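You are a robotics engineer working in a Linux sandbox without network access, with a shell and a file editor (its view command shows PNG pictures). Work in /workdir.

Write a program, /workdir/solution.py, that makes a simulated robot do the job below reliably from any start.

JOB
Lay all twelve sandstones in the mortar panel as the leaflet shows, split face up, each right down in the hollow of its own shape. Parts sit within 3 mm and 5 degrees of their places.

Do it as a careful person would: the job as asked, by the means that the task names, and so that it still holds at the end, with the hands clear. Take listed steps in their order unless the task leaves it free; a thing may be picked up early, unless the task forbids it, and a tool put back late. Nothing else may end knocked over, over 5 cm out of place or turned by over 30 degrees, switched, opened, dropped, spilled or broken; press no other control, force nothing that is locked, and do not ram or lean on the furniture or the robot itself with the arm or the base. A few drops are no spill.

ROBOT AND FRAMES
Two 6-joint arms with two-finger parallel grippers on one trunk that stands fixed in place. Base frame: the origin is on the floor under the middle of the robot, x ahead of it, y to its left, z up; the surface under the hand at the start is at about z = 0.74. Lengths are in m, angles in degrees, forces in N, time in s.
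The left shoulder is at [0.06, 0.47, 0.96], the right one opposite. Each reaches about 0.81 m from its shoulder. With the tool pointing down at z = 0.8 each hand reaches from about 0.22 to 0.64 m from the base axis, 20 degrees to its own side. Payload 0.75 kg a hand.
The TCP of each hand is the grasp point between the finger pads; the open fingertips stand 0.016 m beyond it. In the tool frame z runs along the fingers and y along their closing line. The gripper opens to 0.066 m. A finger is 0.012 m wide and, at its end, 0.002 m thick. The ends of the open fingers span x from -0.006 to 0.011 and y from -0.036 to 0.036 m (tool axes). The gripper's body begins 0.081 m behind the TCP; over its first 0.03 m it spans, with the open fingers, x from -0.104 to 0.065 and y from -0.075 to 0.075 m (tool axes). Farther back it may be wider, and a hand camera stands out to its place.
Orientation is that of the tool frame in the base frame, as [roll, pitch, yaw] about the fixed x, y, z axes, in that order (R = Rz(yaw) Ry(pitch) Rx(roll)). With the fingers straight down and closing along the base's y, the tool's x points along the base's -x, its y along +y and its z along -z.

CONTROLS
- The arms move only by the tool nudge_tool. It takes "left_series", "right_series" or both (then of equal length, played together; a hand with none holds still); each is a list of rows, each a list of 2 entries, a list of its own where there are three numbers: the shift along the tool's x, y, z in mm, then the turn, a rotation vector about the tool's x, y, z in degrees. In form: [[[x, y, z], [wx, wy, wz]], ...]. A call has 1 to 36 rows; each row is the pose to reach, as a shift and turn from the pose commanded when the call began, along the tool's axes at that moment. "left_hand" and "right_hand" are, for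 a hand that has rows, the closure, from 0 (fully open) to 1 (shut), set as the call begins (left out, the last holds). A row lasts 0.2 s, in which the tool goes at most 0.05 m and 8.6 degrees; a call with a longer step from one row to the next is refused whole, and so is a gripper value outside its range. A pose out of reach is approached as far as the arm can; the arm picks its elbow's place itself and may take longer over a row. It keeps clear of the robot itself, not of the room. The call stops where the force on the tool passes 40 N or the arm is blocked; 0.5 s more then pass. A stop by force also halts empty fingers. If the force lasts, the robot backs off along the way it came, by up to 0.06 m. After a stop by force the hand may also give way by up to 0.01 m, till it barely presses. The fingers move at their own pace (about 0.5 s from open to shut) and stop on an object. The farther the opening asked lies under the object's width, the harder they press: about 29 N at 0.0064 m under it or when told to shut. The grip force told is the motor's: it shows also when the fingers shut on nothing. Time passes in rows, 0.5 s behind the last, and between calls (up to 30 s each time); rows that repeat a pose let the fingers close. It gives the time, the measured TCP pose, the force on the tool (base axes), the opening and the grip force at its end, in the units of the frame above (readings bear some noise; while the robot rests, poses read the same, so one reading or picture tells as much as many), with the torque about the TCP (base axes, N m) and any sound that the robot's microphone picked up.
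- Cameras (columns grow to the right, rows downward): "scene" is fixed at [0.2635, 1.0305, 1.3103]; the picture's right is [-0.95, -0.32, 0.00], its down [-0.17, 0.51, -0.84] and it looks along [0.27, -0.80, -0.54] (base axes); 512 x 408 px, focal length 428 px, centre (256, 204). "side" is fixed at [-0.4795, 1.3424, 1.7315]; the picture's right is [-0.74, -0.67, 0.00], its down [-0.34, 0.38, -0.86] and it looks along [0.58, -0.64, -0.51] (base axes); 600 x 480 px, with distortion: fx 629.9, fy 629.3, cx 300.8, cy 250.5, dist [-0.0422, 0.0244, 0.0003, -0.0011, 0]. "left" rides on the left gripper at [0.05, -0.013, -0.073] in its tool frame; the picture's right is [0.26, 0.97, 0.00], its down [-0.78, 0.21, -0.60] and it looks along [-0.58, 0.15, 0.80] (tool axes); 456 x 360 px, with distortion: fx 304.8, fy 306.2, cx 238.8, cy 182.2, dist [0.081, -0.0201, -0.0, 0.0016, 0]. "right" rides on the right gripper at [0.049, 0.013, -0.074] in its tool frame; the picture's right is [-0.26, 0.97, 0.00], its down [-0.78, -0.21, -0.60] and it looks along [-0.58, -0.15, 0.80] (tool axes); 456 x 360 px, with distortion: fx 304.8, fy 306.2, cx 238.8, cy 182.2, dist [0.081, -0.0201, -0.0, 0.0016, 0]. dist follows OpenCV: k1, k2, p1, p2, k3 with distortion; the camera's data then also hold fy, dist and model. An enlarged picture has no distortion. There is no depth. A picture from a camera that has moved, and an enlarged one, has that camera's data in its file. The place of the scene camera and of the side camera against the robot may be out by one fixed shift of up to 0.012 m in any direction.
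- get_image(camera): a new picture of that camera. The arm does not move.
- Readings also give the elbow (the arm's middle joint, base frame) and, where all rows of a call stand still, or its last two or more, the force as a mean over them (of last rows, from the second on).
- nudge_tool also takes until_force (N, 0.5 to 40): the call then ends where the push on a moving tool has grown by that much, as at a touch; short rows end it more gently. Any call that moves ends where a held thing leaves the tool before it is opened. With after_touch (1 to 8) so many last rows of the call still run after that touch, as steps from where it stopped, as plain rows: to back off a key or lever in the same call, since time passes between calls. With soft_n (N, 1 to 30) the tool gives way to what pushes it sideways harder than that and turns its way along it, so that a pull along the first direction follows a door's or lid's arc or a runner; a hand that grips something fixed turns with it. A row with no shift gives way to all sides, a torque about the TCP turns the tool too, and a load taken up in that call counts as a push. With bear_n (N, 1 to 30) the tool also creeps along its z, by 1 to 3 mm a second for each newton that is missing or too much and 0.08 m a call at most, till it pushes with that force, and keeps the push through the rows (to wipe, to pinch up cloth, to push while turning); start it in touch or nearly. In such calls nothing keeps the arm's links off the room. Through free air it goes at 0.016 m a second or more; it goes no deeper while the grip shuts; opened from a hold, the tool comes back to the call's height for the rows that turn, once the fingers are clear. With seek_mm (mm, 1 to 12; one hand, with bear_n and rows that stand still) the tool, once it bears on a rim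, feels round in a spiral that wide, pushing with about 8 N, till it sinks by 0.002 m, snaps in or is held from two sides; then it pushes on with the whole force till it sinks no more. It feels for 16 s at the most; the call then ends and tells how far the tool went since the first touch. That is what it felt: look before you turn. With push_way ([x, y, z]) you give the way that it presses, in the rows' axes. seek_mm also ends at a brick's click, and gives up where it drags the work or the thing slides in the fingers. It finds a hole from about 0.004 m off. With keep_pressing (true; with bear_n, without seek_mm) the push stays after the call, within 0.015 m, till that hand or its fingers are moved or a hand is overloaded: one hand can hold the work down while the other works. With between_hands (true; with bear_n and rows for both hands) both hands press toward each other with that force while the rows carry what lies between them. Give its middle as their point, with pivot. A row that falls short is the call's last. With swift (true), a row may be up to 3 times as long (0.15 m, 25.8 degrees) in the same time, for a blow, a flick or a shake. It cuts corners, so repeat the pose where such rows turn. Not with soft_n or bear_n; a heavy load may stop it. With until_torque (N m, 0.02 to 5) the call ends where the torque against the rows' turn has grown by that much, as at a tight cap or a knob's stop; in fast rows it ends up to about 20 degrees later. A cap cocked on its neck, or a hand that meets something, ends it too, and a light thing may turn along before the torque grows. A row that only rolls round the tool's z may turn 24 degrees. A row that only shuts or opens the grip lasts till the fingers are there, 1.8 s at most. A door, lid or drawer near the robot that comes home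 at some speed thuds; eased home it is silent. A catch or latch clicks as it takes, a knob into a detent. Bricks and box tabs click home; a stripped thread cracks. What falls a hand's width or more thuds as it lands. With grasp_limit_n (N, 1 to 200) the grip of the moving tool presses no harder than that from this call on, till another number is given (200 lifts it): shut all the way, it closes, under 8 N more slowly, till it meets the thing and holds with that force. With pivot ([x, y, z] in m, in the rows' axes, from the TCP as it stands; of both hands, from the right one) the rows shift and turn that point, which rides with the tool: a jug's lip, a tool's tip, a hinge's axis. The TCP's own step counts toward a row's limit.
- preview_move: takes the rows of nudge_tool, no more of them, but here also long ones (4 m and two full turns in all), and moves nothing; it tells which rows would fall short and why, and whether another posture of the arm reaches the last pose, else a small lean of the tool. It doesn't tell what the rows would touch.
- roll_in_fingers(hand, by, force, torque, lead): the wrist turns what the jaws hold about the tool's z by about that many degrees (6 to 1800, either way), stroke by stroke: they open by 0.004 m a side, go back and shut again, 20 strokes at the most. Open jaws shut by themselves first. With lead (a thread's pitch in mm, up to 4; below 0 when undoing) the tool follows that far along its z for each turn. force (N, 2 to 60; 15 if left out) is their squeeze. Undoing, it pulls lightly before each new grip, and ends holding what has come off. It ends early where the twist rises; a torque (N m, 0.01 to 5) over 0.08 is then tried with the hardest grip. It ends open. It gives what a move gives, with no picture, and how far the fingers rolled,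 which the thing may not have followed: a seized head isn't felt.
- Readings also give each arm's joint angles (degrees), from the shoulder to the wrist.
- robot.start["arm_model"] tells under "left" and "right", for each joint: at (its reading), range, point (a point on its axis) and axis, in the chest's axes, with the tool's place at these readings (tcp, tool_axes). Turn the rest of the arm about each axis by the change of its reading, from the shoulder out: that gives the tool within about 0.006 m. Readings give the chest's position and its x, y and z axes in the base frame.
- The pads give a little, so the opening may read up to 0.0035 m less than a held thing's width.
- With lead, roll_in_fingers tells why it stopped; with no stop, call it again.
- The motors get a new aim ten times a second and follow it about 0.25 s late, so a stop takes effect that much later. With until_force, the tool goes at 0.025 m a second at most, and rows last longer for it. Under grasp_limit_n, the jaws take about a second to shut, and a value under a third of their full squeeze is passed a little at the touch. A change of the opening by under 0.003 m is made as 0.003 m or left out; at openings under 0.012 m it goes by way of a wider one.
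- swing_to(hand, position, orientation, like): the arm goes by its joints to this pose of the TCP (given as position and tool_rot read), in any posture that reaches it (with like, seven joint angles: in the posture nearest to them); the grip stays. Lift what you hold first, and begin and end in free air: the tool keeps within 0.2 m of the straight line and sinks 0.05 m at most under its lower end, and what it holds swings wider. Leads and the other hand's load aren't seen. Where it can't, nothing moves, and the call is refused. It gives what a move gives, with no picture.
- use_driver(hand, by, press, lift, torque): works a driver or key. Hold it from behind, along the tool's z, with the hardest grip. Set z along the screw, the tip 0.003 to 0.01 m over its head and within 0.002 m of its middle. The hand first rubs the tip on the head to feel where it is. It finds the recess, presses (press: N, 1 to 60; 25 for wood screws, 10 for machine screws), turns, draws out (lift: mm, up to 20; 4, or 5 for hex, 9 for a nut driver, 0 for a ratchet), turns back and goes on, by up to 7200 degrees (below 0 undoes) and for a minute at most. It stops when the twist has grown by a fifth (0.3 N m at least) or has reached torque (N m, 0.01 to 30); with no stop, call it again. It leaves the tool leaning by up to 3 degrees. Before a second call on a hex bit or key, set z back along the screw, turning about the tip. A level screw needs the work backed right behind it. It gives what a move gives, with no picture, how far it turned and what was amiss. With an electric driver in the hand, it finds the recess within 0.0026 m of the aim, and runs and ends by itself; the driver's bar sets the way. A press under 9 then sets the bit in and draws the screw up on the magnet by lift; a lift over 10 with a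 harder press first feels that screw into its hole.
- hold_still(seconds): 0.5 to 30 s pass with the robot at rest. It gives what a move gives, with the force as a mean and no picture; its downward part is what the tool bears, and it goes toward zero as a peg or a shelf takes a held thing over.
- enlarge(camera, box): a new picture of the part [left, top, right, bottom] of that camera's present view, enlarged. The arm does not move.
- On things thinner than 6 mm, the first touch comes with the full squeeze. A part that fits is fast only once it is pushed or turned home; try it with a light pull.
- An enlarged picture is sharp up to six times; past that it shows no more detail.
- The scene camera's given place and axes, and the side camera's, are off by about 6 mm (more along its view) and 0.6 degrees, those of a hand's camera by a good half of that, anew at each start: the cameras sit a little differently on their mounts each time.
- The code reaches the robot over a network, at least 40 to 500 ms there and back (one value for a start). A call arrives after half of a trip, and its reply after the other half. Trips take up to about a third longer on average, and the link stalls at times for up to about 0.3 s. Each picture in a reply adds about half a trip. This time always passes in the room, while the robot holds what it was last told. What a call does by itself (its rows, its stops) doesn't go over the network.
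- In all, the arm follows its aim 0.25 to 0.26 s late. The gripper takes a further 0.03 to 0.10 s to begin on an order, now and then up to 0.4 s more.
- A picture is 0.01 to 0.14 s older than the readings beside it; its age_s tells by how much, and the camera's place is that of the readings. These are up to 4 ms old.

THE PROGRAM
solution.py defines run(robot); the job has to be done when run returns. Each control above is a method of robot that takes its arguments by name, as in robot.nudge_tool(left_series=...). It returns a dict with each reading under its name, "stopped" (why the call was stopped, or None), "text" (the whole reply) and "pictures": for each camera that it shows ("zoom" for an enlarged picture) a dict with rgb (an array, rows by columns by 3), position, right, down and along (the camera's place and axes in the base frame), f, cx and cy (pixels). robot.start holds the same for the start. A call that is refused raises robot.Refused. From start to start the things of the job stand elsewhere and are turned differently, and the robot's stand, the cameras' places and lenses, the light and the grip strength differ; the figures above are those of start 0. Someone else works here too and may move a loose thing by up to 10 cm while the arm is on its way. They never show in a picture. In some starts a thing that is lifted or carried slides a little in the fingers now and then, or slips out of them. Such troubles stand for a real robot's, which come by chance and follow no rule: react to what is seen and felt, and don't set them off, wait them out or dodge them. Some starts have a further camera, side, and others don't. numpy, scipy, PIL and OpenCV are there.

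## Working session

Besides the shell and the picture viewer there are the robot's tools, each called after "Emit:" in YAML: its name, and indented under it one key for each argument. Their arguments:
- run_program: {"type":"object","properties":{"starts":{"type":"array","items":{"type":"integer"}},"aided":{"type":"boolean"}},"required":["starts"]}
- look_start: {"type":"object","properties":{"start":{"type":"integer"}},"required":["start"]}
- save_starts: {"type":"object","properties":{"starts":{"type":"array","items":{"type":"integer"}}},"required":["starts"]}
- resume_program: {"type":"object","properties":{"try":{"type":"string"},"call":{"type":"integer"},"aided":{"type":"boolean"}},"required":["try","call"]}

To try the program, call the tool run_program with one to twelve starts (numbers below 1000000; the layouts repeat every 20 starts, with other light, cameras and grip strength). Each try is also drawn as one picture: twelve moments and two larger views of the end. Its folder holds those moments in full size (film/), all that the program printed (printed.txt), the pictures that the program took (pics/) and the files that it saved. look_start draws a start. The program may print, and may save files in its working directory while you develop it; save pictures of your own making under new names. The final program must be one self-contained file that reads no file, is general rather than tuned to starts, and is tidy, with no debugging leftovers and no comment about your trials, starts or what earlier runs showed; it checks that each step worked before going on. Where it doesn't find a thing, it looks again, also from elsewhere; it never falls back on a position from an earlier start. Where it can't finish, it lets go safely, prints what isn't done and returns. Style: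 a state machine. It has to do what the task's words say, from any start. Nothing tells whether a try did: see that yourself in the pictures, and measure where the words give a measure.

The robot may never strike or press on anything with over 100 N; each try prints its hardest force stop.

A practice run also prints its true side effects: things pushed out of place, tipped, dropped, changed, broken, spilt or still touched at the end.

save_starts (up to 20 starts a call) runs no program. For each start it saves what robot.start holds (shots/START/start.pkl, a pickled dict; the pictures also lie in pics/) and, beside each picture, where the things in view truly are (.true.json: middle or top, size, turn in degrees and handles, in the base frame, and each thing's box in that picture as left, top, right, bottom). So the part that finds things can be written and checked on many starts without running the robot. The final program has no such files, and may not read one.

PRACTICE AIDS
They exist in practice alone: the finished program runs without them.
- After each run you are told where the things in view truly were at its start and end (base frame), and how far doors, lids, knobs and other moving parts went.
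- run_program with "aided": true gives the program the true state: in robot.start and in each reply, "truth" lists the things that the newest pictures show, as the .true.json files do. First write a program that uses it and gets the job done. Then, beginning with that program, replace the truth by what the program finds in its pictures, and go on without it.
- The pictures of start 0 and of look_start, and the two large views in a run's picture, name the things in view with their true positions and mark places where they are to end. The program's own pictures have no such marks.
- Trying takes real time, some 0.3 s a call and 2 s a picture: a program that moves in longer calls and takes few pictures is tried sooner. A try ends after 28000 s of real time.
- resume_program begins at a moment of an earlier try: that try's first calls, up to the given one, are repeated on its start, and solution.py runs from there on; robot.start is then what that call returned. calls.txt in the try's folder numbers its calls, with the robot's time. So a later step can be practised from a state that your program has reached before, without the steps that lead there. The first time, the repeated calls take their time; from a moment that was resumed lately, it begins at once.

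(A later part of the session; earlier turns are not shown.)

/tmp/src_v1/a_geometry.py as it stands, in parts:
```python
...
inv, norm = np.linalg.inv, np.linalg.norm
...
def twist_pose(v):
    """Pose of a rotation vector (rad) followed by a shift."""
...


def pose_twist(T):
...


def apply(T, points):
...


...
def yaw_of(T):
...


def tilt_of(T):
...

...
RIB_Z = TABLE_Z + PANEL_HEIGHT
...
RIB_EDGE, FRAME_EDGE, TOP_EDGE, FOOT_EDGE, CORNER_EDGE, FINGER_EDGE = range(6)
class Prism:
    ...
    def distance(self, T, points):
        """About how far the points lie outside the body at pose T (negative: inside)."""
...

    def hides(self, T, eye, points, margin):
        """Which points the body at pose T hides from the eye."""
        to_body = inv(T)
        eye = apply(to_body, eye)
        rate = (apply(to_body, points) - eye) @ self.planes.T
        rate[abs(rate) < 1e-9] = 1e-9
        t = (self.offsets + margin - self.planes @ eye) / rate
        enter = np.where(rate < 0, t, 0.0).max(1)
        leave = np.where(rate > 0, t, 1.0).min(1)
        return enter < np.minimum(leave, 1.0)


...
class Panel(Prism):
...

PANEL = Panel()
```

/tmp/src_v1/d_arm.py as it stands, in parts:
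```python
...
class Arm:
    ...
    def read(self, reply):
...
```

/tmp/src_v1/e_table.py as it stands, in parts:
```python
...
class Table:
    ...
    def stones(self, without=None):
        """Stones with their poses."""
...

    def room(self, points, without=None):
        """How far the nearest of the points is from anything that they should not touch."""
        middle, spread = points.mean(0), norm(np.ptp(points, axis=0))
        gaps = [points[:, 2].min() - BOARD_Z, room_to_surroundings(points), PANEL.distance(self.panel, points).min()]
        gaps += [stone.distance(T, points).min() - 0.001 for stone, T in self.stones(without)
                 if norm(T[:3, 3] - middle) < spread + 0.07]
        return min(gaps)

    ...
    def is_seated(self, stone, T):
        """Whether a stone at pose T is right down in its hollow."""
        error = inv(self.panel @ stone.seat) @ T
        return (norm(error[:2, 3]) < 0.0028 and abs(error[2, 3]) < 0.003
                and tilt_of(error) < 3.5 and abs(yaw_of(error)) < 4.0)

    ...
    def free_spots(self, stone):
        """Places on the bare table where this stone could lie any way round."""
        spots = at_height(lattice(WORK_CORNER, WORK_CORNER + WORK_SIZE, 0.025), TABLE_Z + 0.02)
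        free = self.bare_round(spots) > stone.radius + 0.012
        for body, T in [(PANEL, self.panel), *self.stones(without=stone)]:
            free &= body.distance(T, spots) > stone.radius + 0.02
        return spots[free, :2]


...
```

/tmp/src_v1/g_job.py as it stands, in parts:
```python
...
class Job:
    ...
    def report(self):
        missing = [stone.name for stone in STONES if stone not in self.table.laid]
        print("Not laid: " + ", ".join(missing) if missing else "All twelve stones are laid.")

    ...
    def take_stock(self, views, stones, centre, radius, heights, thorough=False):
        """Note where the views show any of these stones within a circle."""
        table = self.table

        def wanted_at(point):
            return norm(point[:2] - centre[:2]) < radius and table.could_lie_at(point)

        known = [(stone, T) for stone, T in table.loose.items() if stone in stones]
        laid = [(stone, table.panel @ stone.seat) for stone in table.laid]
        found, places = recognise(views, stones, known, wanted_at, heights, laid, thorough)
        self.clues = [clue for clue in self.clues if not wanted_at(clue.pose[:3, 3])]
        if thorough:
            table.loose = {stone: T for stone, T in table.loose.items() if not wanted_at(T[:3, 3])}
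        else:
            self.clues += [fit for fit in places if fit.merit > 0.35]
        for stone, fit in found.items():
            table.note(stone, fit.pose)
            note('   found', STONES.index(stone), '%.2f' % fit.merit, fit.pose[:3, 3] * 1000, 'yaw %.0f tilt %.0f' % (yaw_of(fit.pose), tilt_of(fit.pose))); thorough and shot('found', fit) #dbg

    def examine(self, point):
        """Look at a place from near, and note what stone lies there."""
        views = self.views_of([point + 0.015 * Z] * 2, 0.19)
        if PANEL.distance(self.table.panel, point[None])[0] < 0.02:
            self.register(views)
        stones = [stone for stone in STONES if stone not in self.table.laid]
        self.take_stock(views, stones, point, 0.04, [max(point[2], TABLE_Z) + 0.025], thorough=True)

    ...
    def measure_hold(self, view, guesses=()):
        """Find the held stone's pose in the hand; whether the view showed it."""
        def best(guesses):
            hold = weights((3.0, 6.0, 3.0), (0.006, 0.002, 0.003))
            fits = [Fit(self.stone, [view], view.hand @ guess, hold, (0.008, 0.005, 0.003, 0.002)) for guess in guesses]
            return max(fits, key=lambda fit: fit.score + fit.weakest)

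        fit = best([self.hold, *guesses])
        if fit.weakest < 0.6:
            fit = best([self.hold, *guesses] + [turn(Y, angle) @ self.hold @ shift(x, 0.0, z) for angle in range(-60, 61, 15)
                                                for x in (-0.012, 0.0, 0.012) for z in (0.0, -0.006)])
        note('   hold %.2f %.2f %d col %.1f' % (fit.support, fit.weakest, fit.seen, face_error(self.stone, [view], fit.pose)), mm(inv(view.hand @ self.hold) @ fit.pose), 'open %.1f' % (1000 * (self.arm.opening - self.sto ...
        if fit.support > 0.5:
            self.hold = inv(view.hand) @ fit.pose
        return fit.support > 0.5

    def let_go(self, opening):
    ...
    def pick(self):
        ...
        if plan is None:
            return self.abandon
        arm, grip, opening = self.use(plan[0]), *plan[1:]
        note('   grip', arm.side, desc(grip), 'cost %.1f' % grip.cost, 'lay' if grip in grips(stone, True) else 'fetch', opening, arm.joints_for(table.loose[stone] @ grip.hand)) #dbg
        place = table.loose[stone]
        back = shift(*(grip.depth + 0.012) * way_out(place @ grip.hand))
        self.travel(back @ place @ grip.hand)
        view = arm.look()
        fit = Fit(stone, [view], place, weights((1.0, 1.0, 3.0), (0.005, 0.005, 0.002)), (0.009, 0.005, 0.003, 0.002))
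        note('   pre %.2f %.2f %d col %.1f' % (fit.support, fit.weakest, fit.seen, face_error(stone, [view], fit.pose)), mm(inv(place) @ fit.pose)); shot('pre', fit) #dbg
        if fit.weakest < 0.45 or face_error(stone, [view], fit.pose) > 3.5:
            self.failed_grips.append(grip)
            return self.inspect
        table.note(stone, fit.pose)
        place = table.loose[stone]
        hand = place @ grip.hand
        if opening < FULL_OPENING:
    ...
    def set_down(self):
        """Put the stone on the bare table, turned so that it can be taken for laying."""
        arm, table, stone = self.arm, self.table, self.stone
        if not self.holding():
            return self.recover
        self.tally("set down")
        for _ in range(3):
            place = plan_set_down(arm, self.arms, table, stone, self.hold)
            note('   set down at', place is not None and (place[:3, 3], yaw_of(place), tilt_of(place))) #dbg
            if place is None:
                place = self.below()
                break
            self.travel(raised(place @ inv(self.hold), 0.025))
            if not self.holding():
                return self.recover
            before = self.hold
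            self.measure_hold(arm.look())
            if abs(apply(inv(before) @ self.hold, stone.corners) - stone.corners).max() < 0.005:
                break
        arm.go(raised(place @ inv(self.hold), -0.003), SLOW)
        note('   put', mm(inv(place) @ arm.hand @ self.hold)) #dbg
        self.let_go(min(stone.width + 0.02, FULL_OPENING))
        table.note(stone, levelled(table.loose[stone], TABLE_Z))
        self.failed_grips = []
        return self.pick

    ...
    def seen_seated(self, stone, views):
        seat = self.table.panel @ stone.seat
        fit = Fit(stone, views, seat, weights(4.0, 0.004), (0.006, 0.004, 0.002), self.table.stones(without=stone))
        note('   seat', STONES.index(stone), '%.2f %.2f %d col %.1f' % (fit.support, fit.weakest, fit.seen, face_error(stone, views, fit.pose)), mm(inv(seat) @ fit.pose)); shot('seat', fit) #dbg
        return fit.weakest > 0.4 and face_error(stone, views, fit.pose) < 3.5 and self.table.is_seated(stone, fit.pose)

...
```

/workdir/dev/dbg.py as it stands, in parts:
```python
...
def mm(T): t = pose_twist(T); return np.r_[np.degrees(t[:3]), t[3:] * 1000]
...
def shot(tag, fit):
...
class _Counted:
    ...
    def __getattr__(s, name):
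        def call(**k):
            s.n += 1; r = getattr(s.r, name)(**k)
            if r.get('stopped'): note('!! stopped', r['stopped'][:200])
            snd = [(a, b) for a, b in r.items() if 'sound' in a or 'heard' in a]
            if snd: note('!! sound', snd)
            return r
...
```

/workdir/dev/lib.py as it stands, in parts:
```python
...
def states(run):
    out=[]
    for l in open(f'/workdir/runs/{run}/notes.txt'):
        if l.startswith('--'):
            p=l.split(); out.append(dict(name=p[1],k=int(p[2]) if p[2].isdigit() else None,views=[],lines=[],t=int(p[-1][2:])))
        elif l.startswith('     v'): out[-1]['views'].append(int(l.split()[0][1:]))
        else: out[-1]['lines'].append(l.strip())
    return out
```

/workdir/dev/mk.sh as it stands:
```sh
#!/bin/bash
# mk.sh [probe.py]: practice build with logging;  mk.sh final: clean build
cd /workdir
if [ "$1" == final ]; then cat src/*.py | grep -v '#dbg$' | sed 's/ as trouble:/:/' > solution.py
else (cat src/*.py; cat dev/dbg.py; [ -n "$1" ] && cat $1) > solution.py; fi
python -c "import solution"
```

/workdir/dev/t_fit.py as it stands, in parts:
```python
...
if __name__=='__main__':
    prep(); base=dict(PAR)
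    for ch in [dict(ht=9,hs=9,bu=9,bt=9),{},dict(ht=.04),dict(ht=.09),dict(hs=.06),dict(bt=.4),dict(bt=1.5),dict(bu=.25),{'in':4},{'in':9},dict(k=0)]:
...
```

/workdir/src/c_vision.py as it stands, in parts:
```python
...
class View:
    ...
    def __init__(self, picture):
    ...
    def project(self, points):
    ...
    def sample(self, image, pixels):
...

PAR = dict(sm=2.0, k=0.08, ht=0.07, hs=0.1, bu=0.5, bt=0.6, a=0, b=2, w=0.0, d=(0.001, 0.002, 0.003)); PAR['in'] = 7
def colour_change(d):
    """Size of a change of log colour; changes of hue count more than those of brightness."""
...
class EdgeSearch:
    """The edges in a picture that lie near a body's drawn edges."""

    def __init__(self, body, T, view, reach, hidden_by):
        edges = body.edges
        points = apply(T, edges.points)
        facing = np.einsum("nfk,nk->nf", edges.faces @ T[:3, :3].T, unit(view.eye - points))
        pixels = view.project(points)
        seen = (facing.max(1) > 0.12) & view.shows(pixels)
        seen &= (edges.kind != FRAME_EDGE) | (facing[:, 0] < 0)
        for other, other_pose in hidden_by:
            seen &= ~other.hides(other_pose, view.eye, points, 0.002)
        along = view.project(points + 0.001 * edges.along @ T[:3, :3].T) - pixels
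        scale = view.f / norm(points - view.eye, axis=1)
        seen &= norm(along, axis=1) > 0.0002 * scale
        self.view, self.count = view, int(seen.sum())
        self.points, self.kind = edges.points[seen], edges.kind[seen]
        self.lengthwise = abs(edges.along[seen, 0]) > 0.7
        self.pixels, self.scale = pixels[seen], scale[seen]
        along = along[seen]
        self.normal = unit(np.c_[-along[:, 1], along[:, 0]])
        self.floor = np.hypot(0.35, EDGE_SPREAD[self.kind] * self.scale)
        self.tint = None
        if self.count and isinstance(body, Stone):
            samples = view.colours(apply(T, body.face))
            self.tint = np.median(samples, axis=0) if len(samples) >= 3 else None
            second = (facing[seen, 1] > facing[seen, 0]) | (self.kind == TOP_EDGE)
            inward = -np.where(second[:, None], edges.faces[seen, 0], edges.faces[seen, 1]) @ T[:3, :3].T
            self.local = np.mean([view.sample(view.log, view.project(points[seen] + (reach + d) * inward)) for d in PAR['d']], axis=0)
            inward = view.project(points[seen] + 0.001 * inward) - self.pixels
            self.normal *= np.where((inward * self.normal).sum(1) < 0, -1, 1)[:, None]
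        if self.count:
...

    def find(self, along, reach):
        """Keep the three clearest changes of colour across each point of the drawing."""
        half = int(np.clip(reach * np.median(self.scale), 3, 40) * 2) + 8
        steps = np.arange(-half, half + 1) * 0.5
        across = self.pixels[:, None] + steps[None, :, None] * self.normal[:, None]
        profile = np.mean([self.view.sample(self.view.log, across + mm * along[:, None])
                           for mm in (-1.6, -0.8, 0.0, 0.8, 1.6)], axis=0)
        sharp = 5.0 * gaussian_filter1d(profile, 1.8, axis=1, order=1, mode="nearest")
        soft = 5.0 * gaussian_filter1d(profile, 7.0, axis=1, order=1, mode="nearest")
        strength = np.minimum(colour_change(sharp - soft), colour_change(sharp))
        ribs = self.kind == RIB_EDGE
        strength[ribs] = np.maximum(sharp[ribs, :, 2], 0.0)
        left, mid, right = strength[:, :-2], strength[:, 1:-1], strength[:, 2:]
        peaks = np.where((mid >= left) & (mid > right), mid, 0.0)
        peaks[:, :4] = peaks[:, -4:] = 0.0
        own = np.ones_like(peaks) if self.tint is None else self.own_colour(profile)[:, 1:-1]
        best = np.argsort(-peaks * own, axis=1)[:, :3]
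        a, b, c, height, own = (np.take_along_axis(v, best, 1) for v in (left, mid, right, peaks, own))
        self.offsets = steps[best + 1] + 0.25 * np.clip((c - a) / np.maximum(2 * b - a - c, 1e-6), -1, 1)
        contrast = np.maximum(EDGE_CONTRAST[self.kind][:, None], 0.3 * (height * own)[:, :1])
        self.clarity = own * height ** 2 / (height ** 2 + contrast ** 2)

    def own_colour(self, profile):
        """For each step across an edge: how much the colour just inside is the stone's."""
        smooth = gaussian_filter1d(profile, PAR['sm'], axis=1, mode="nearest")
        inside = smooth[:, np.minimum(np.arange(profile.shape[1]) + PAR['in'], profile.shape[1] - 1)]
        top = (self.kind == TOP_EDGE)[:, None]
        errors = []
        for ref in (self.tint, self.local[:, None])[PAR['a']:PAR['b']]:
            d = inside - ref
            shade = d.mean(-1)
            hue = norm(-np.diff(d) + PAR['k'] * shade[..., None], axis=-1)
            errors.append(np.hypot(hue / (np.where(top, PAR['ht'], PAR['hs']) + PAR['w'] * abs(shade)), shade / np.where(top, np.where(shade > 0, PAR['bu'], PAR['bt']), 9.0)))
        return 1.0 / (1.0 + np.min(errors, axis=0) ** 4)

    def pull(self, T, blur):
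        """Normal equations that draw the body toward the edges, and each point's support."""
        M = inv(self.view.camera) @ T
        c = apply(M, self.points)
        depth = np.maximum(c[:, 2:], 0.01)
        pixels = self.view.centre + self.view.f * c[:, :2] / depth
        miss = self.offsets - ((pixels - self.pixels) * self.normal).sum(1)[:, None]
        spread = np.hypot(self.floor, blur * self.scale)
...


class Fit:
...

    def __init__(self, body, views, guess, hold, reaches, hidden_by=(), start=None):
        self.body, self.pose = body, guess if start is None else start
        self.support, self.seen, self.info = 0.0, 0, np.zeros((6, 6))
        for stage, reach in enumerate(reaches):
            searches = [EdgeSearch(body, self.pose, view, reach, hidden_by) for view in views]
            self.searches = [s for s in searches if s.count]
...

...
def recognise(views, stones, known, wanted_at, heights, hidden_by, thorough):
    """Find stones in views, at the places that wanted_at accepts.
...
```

```bash
cd /workdir; python - <<'E'
p='src/c_vision.py'; s=open(p).read()
s=s.replace("PAR = dict(sm=2.0, k=0.08, ht=0.07, hs=0.1, bu=0.5, bt=0.6, a=0, b=2, w=0.0, d=(0.001, 0.002, 0.003)); PAR['in'] = 7\n","")
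a=s.index('        self.tint = None\n'); b=s.index('    def find(self, along')
s=s[:a]+'''        self.own = None
        if self.count and isinstance(body, Stone):
            second = (facing[seen, 1] > facing[seen, 0]) | (self.kind == TOP_EDGE)
            inward = -np.where(second[:, None], edges.faces[seen, 0], edges.faces[seen, 1]) @ T[:3, :3].T
            inside = np.array([view.project(points[seen] + (reach + by) * inward) for by in (0.001, 0.002, 0.003)])
            self.own = view.sample(view.log, inside).mean(0)
            self.normal *= np.where(((inside[0] - self.pixels) * self.normal).sum(1) < 0, -1, 1)[:, None]
        if self.count:
            self.find(along, reach)

'''+s[b:]
s=s.replace("own = np.ones_like(peaks) if self.tint is None else self.own_colour(profile)[:, 1:-1]","own = np.ones_like(peaks) if self.own is None else self.own_colour(profile)[:, 1:-1]")
a=s.index('    def own_colour'); b=s.index('    def pull(self')
s=s[:a]+'''    def own_colour(self, profile):
        """For each step across a stone's edge: how much the colour just inside it is the stone's own."""
        inner = np.minimum(np.arange(profile.shape[1]) + 7, profile.shape[1] - 1)
        change = gaussian_filter1d(profile, 2.0, axis=1, mode="nearest")[:, inner] - self.own[:, None]
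        shade = change.mean(-1)
        hue = norm(0.08 * shade[..., None] - np.diff(change), axis=-1)
        error = np.where((self.kind == TOP_EDGE)[:, None], np.hypot(hue / 0.07, shade / 0.55), hue / 0.1)
        return 1.0 / (1.0 + error ** 4)

'''+s[b:]
open(p,'w').write(s)
E
sed -i 's/^    prep(); base=dict(PAR)/    prep(); print(ev_seat(2.5)); print(ev_hold(3)); sys.exit()/' dev/t_fit.py; python dev/t_fit.py; cat dev/t_rec.py; cat dev/fake.py
```

```text
010_start0 4 983 None [ 1.75 -6.3   1.61  4.81 -0.58  4.77  7.84  0.82  0.74]
010_start0 9 2288 1 [-2.85 -2.54  0.55  0.46  0.09  0.25  2.87  0.75  0.67]
010_start0 9 2668 1 [-2.69 -2.77  0.71  0.52  0.19  0.24  2.92  0.74  0.67]
seat mean [-0.28 -0.65  0.04  0.52 -0.06 -0.94  0.07  0.81  0.77] sd [1.12 1.51 0.45 1.15 0.78 0.99 1.3  0.03 0.05] maxtop q90 1.3 max 7.8
010_start0 9 1891 align 223 [-0.09 -2.74  1.05 -0.21  0.    1.28  3.06  0.86  0.85]
010_start0 11 2229 align 259 [ 0.48 -4.75 -0.17  0.74  0.05 -1.59  5.03  0.77  0.75]
010_start2 0 166 set_down 34 [ 0.15  3.04 -0.63 -0.18  0.22  1.5   3.8   0.86  0.85]
010_start2 3 618 align 80 [-0.38  2.96 -0.57 -2.45 -0.08  1.24  4.03  0.74  0.74]
hold0 mean [-0.27 -0.28  0.07  0.45 -0.04 -0.39  0.8 ] sd [0.58 1.17 0.38 0.95 0.26 0.91 0.05]
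hold mean [-0.02 -0.18 -0.08 -0.11 -0.03  0.16  1.19  0.81  0.79] sd [0.5  1.18 0.33 0.55 0.21 0.5  0.86 0.05 0.06] q90 2.2 max 5.0
from fake import *
import time
TR=pickle.load(open('/workdir/view/tr.pkl','rb'))
for s in map(int,sys.argv[1:]):
    P,V,tr=survey(f'008_start{s}');tp=tr['mortar panel'];D=P@inv(flat(*tp['centre'][:2],RIB_Z,tp['yaw']))
    def judge(k,f):
        c=apply(D,tr[k]['centre']);d=norm(apply(f.pose,Z*.0125)-c)*1000
        dy=abs(wrap(yaw_of(f.pose)-yaw_of(TR[s][k]))) if k in TR[s] else 0
        return '%d:%.2f'%(k,f.merit)+('' if d<8 and dy<10 and abs(tilt_of(f.pose)-tr[k]['tilt'])<6 else '(BAD d%.0f y%.0f t%.0f/%d)'%(d,dy,tilt_of(f.pose),tr[k]['tilt']))
    t=time.time();F,PL=recognise([v for v in V if v.tag=='survey'],STONES,[],lambda p:.2<p[0]<.73,(.775,),[],False);t=time.time()-t
    C=np.array([apply(D,tr[k]['centre'])[:2] for k in range(12)]);dist=np.array([norm(C-f.pose[:2,3],axis=1) for f in PL]);0 and print('    places',len(PL),'uncovered',np.nonzero(dist.min(0)>.03)[0],'junk',[(f.body.colour,round(float(f.merit),2),f.pose[:2,3].round(2).tolist()) for f,d in zip(PL,dist) if d.min()>.03])
    print(s,'%.0fs'%t,' '.join(judge(k,F[st]) if st in F else '%d:MISSING(t%d)'%(k,tr[k]['tilt']) for k,st in enumerate(STONES)))
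    o=[]
    for k in range(12):
        W=[v for v in V if v.tag==k]
        if W:
            c=apply(D,tr[k]['centre']);t=time.time();F,_=recognise(W,STONES,[],lambda p:norm(p[:2]-c[:2])<.04,(c[2]+.012,),[],True);o.append('[%.0fs]'%(time.time()-t))
            o.append(judge(k,F[STONES[k]]) if STONES[k] in F else '%d:MISSING(t%d) %s'%(k,tr[k]['tilt'],[(STONES.index(a),round(f.merit,2)) for a,f in F.items()]))
    print('    close',' '.join(o))
from lib import *
class FakeRobot:
    def __init__(s,i): s.start=pickle.load(open(f'/workdir/shots/{i}/start.pkl','rb'))
def arms(i=0):
    A=[Arm(FakeRobot(i),s) for s in('left','right')]
    for a in A: a.q=a.joints_for(a.home)
    return A
def survey(d):
    D=pickle.load(open(f'/workdir/runs/{d}/views.pkl','rb'));V=[]
    for x in D['views']:
        v=View.__new__(View);v.__dict__.update(x);v.log=np.log(v.rgb.astype(np.float32)+12);V.append(v)
    return D['P'],V,truth(D['layout'])
```

```bash
cd /workdir/dev; (python t_rec.py 0 1 2 3 4 > /tmp/r1.txt &  python t_rec.py 5 6 7 8 9 > /tmp/r2.txt; wait); cat /tmp/r1.txt /tmp/r2.txt
```

```text
0 7s 0:0.57 1:0.58 2:0.85 3:0.56 4:0.56 5:MISSING(t0) 6:0.58(BAD d272 y78 t12/0) 7:0.65 8:0.55 9:0.76 10:MISSING(t14) 11:MISSING(t17)
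    close [0s] 0:0.79 [2s] 3:0.71 [0s] 6:0.76 [3s] 9:0.78 [5s] 10:0.65 [5s] 11:0.59
1 10s 0:0.53 1:0.50(BAD d120 y152 t0/0) 2:0.59 3:0.53 4:0.50(BAD d6 y180 t0/0) 5:MISSING(t0) 6:MISSING(t0) 7:MISSING(t0) 8:MISSING(t0) 9:0.52 10:0.57 11:MISSING(t0)
    close [3s] 2:0.79 [3s] 3:0.52 [0s] 5:0.80(BAD d4 y180 t1/0) [2s] 8:0.82 [3s] 11:0.65
2 7s 0:MISSING(t0) 1:0.51 2:0.57 3:MISSING(t0) 4:0.56 5:0.52 6:0.56 7:0.67 8:0.60 9:0.69 10:0.60 11:0.64
    close [4s] 1:0.75 [3s] 4:0.73(BAD d5 y1 t7/0) [3s] 7:0.72 [0s] 10:0.82
3 8s 0:0.56 1:0.72 2:MISSING(t0) 3:0.55 4:0.64(BAD d674 y25 t2/0) 5:MISSING(t0) 6:MISSING(t22) 7:0.74 8:0.51 9:0.65 10:0.50(BAD d6 y1 t10/16) 11:0.54
    close [3s] 0:0.67(BAD d10 y2 t4/0) [2s] 3:0.70 [3s] 6:0.69 [0s] 9:0.77 [6s] 10:0.70
4 6s 0:0.51 1:0.58 2:0.68 3:0.60 4:0.59 5:0.57 6:0.60 7:0.68 8:0.57 9:0.68 10:0.57 11:MISSING(t17)
    close [0s] 2:0.82 [1s] 5:0.78 [5s] 6:0.67 [2s] 8:0.80 [4s] 11:0.61
5 7s 0:0.55 1:0.73 2:0.66 3:0.58 4:0.66 5:0.63 6:MISSING(t0) 7:0.62 8:0.74 9:0.67 10:0.62 11:0.60
    close [4s] 1:0.70 [3s] 4:0.74(BAD d8 y1 t7/0) [3s] 7:0.76 [0s] 10:0.78
6 10s 0:MISSING(t16) 1:0.66 2:0.61 3:MISSING(t0) 4:MISSING(t18) 5:0.55 6:0.51 7:0.67 8:0.58 9:0.67 10:0.59 11:0.67
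    close [4s] 0:0.61 [1s] 3:0.68 [7s] 4:0.71 [3s] 6:0.75 [2s] 9:0.76
7 7s 0:MISSING(t17) 1:MISSING(t21) 2:0.60 3:0.52 4:MISSING(t0) 5:0.57 6:MISSING(t16) 7:0.66 8:0.56 9:0.66 10:0.64 11:MISSING(t16)
    close [8s] 0:0.59(BAD d3 y179 t0/17) [4s] 1:0.66 [0s] 2:0.77 [1s] 5:0.68 [4s] 6:0.73 [0s] 8:0.77(BAD d9 y0 t1/0) [4s] 11:0.69
8 6s 0:0.52 1:0.54 2:0.66 3:0.54 4:MISSING(t0) 5:0.50 6:0.61 7:0.62 8:0.58 9:0.60 10:MISSING(t16) 11:0.64
    close [2s] 1:0.75 [5s] 4:0.74 [0s] 7:0.82 [3s] 10:0.68
9 10s 0:0.63 1:0.55 2:0.61 3:MISSING(t0) 4:0.62 5:MISSING(t0) 6:0.74 7:0.63 8:0.51 9:0.59 10:0.51(BAD d18 y0 t3/0) 11:0.61
    close [0s] 0:0.81 [1s] 3:0.72 [2s] 6:0.72 [2s] 9:0.78
```

```bash
cd /workdir; python - <<'E'
p='src/c_vision.py'; s=open(p).read()
s=s.replace("def __init__(self, body, T, view, reach, hidden_by):","def __init__(self, body, T, view, reach, hidden_by, choosy):")
s=s.replace("if self.count and isinstance(body, Stone):","if self.count and choosy:")
s=s.replace("def __init__(self, body, views, guess, hold, reaches, hidden_by=(), start=None):\n        self.body, self.pose = body, guess if start is None else start","def __init__(self, body, views, guess, hold, reaches, hidden_by=(), choosy=False):\n        self.body, self.pose = body, guess")
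s=s.replace("EdgeSearch(body, self.pose, view, reach, hidden_by) for","EdgeSearch(body, self.pose, view, reach, hidden_by, choosy) for")
open(p,'w').write(s)
E
grep -n "start=" src/*.py; cd dev;  (python t_rec.py 0 1 2 3 4 > /tmp/r1.txt &  python t_rec.py 5 6 7 8 9 > /tmp/r2.txt; wait); cat /tmp/r1.txt /tmp/r2.txt
```

```text
0 6s 0:0.61 1:0.73 2:0.85 3:0.72 4:0.61 5:0.63 6:0.68 7:0.73 8:0.62 9:0.78 10:0.68 11:MISSING(t17)
    close [0s] 0:0.84 [0s] 3:0.78 [0s] 6:0.80 [0s] 9:0.80 [2s] 10:0.63 [4s] 11:0.67
1 8s 0:0.55 1:0.57 2:0.72 3:0.55 4:0.57 5:0.52(BAD d2 y180 t0/0) 6:0.65(BAD d206 y77 t7/0) 7:0.72 8:0.66 9:0.59(BAD d6 y1 t7/0) 10:0.58 11:MISSING(t0)
    close [2s] 2:0.79 [3s] 3:0.54 [0s] 5:0.83(BAD d5 y180 t2/0) [0s] 8:0.84 [2s] 11:0.69
2 6s 0:0.62 1:0.65(BAD d4 y1 t0/12) 2:0.79 3:0.55(BAD d7 y0 t7/0) 4:0.66 5:0.59 6:0.74 7:0.70 8:0.66 9:0.74 10:0.65 11:0.75
    close [0s] 1:0.78 [0s] 4:0.76 [0s] 7:0.76 [0s] 10:0.84
3 6s 0:0.60 1:0.79 2:MISSING(t0) 3:0.65 4:0.70(BAD d657 y99 t0/0) 5:0.65 6:0.74 7:0.78 8:0.58 9:0.77 10:0.64 11:0.67
    close [2s] 0:0.67(BAD d8 y2 t4/0) [1s] 3:0.75 [3s] 6:0.74 [0s] 9:0.80 [4s] 10:0.76
4 5s 0:0.59 1:0.71 2:0.78 3:0.62 4:0.66 5:0.63 6:0.64 7:0.81 8:0.64 9:0.70 10:0.62 11:MISSING(t17)
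    close [4s] 2:0.73 [0s] 5:0.79 [3s] 6:0.72 [0s] 8:0.81 [3s] 11:0.68
5 5s 0:0.61 1:0.73 2:0.82 3:0.69 4:0.70 5:0.73 6:0.60 7:0.71 8:0.72 9:0.74 10:0.61 11:0.67
    close [0s] 1:0.75 [0s] 4:0.79 [0s] 7:0.80 [0s] 10:0.80
6 8s 0:MISSING(t16) 1:0.71 2:0.78 3:0.58 4:0.61 5:0.63 6:0.64 7:0.71 8:0.61 9:0.75 10:0.66 11:0.76
    close [3s] 0:0.67 [1s] 3:0.75(BAD d5 y1 t7/0) [5s] 4:0.69 [0s] 6:0.81 [0s] 9:0.79
7 6s 0:MISSING(t17) 1:0.77 2:0.63 3:0.63 4:0.63 5:0.69 6:0.64 7:0.74 8:0.69(BAD d8 y0 t2/0) 9:0.73 10:0.68 11:0.51(BAD d7 y91 t7/16)
    close [6s] 0:0.68 [3s] 1:0.71 [0s] 2:0.79 [1s] 5:0.75 [0s] 6:0.76 [0s] 8:0.80(BAD d9 y0 t0/0) [3s] 11:0.70
8 5s 0:0.57 1:0.63 2:0.79 3:0.61 4:0.62 5:0.64 6:0.78 7:0.66 8:0.65 9:0.67 10:MISSING(t16) 11:0.71
    close [0s] 1:0.80 [0s] 4:0.77 [1s] 7:0.82 [2s] 10:0.68
9 8s 0:0.62 1:0.70 2:0.71 3:0.54 4:0.68 5:0.63 6:0.76 7:0.71 8:0.69 9:0.73 10:0.60 11:0.71
    close [0s] 0:0.83 [0s] 3:0.82 [0s] 6:0.76 [0s] 9:0.78
```

```bash
cd /workdir; python - <<'E'
def sub(p,*pairs):
    s=open(p).read()
    for a,b in pairs:
        assert s.count(a)==1,(a,s.count(a)); s=s.replace(a,b)
    open(p,'w').write(s)
sub('src/c_vision.py',
("hidden_by=(), choosy=False):\n        self.body, self.pose = body, guess",
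 "hidden_by=(), held=False):\n        self.body, self.pose = body, guess\n        choosy = held or any(other is PANEL and over_panel(T, guess[:3, 3]) for other, T in hidden_by)"),
('''    """The edges in a picture that lie near a body's drawn edges."""''','''    """The edges in a picture that lie near a body's drawn edges.

    A choosy search takes only edges that have the body's own colour on their inner side, which
    keeps a stone apart from the ribs behind it.
    """'''))
sub('src/a_geometry.py',("PANEL = Panel()\n",'''PANEL = Panel()


def over_panel(panel, point, margin=0.005):
    return PANEL.distance(panel, [[*point[:2], RIB_Z]])[0] < margin

'''))
sub('src/e_table.py',
('''    def room(self, points''','''    def bodies(self, without=None):
        return [(PANEL, self.panel), *self.stones(without)]

    def room(self, points'''),
("for body, T in [(PANEL, self.panel), *self.stones(without=stone)]:","for body, T in self.bodies(without=stone):"),
('''        return (norm(error[:2, 3]) < 0.0028 and abs(error[2, 3]) < 0.003
                and tilt_of(error) < 3.5 and abs(yaw_of(error)) < 4.0)''','''        moved = apply(error, stone.top) - stone.top
        return moved[:, 2].max() < 0.004 and norm(moved[:, :2].mean(0)) < 0.003 and abs(yaw_of(error)) < 4.5'''))
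sub('src/g_job.py',
("        laid = [(stone, table.panel @ stone.seat) for stone in table.laid]\n        found, places = recognise(views, stones, known, wanted_at, heights, laid, thorough)",
 "        fixed = [(body, T) for body, T in table.bodies() if body not in table.loose]\n        found, places = recognise(views, stones, known, wanted_at, heights, fixed, thorough)"),
("if PANEL.distance(self.table.panel, point[None])[0] < 0.02:","if over_panel(self.table.panel, point, 0.02):"),
("hold, (0.008, 0.005, 0.003, 0.002)) for guess in guesses]","hold, (0.008, 0.005, 0.003, 0.002), held=True)\n                    for guess in guesses]"),
('''        if fit.support > 0.5:
            self.hold = inv(view.hand) @ fit.pose
''','''        if fit.support > 0.5:
            change = inv(view.hand @ self.hold) @ fit.pose
            self.hold = self.hold @ twist_pose(pose_twist(change) * (1.0 if self.stone.moved_by(change) > 0.003 else 0.5))
'''),
("if abs(apply(inv(before) @ self.hold, stone.corners) - stone.corners).max() < 0.005:","if stone.moved_by(inv(before) @ self.hold) < 0.006:"),
("(0.005, 0.005, 0.002)), (0.009, 0.005, 0.003, 0.002))","(0.005, 0.005, 0.002)), (0.009, 0.005, 0.003, 0.002),\n                  table.bodies(without=stone))"),
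("(0.006, 0.004, 0.002), self.table.stones(without=stone))","(0.006, 0.004, 0.002), self.table.bodies(without=stone))"),
("mm(inv(seat) @ fit.pose)); shot('seat', fit)","mm(inv(seat) @ fit.pose), 'top %.1f' % (1000 * (apply(inv(seat) @ fit.pose, stone.top)[:, 2].max() - stone.height))); shot('seat', fit)"),
)
sub('src/a_geometry.py',('''    def hides(self, T''','''    def moved_by(self, change):
        """How far a change of the body's pose moves its corners, at most."""
        return norm(apply(change, self.corners) - self.corners, axis=1).max()

    def hides(self, T'''))
E
cat > dev/sum.py <<'E'
import sys,glob,re
# sum.py NNN: one short report per run
ab=dict(inspect='i',pick='P',carry='',align='a',insert='N',check='c',choose='',set_down='S',search='?',locate_panel='L',pull_panel='PULL',recover='REC',abandon='ABANDON',survey='V',check_all='ALL',finish='.',start='',find_panel='F',calibrate='C')
for d in sorted(glob.glob('/workdir/runs/%s_*'%sys.argv[1]),key=lambda d:int(re.findall(r'\d+',d)[-1])):
    o='';last=None;t=0
    for l in open(d+'/notes.txt'):
        if l.startswith('--'):
            p=l.split(); k=p[2] if p[2].isdigit() else None; a=ab.get(p[1],'<'+p[1]+'>'); t=p[-1]
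            if a and k!=last: o+=' %s:'%(k or ''); last=k
            o+=a
        elif l.startswith('!! stopped'): o+='!'
        elif l.startswith('!! sound'): o+='♪'
    try: pr=open(d+'/printed.txt').read().strip()[-200:]
    except Exception: pr='(running)'
    print(d.split('/')[-1],t,o.replace('iPSPaNc','S').replace('iPaNc','ok'),'|',pr.replace('All twelve stones are laid.','DONE'))
E
dev/mk.sh; python dev/sum.py 010
```

```text
010_start0 t=2686 FCV 0:S 1:ok 2:iPaSPaNc 3:S 4:iPSPSPaNciPaNaSPaSPaSPaSPaNaSPaNcokiPSPaSPaSPaSPaNcokiP!REC?ok 5:S 6:i???PaNc 7:S 8:iPSPi?ok 9:okiPaaaNcok 10:S 11:SALL 2:ic 4:iPiP 8:ic 9:ic 10:iPaNaNaNaNc 11:okiciciPokALL :. | Not laid: beige stone (row 2, place 1)
010_start2 t=2277 FCV 0:Si???PaSPaNc 1:ok 2:ok 3:iPSPaLaNc 4:iPSPaSPaSPaNaNc 5:S 6:iPaSPaNc 7:iPaNaNcok 8:S 9:iPaSPaNaNaSPaSPaNaaNciPaNaNaaNc 10:S 11:iPaNaNcALL 9:iPiPaNSPaNaSPaNciPiPaSPokALL :. | DONE
```

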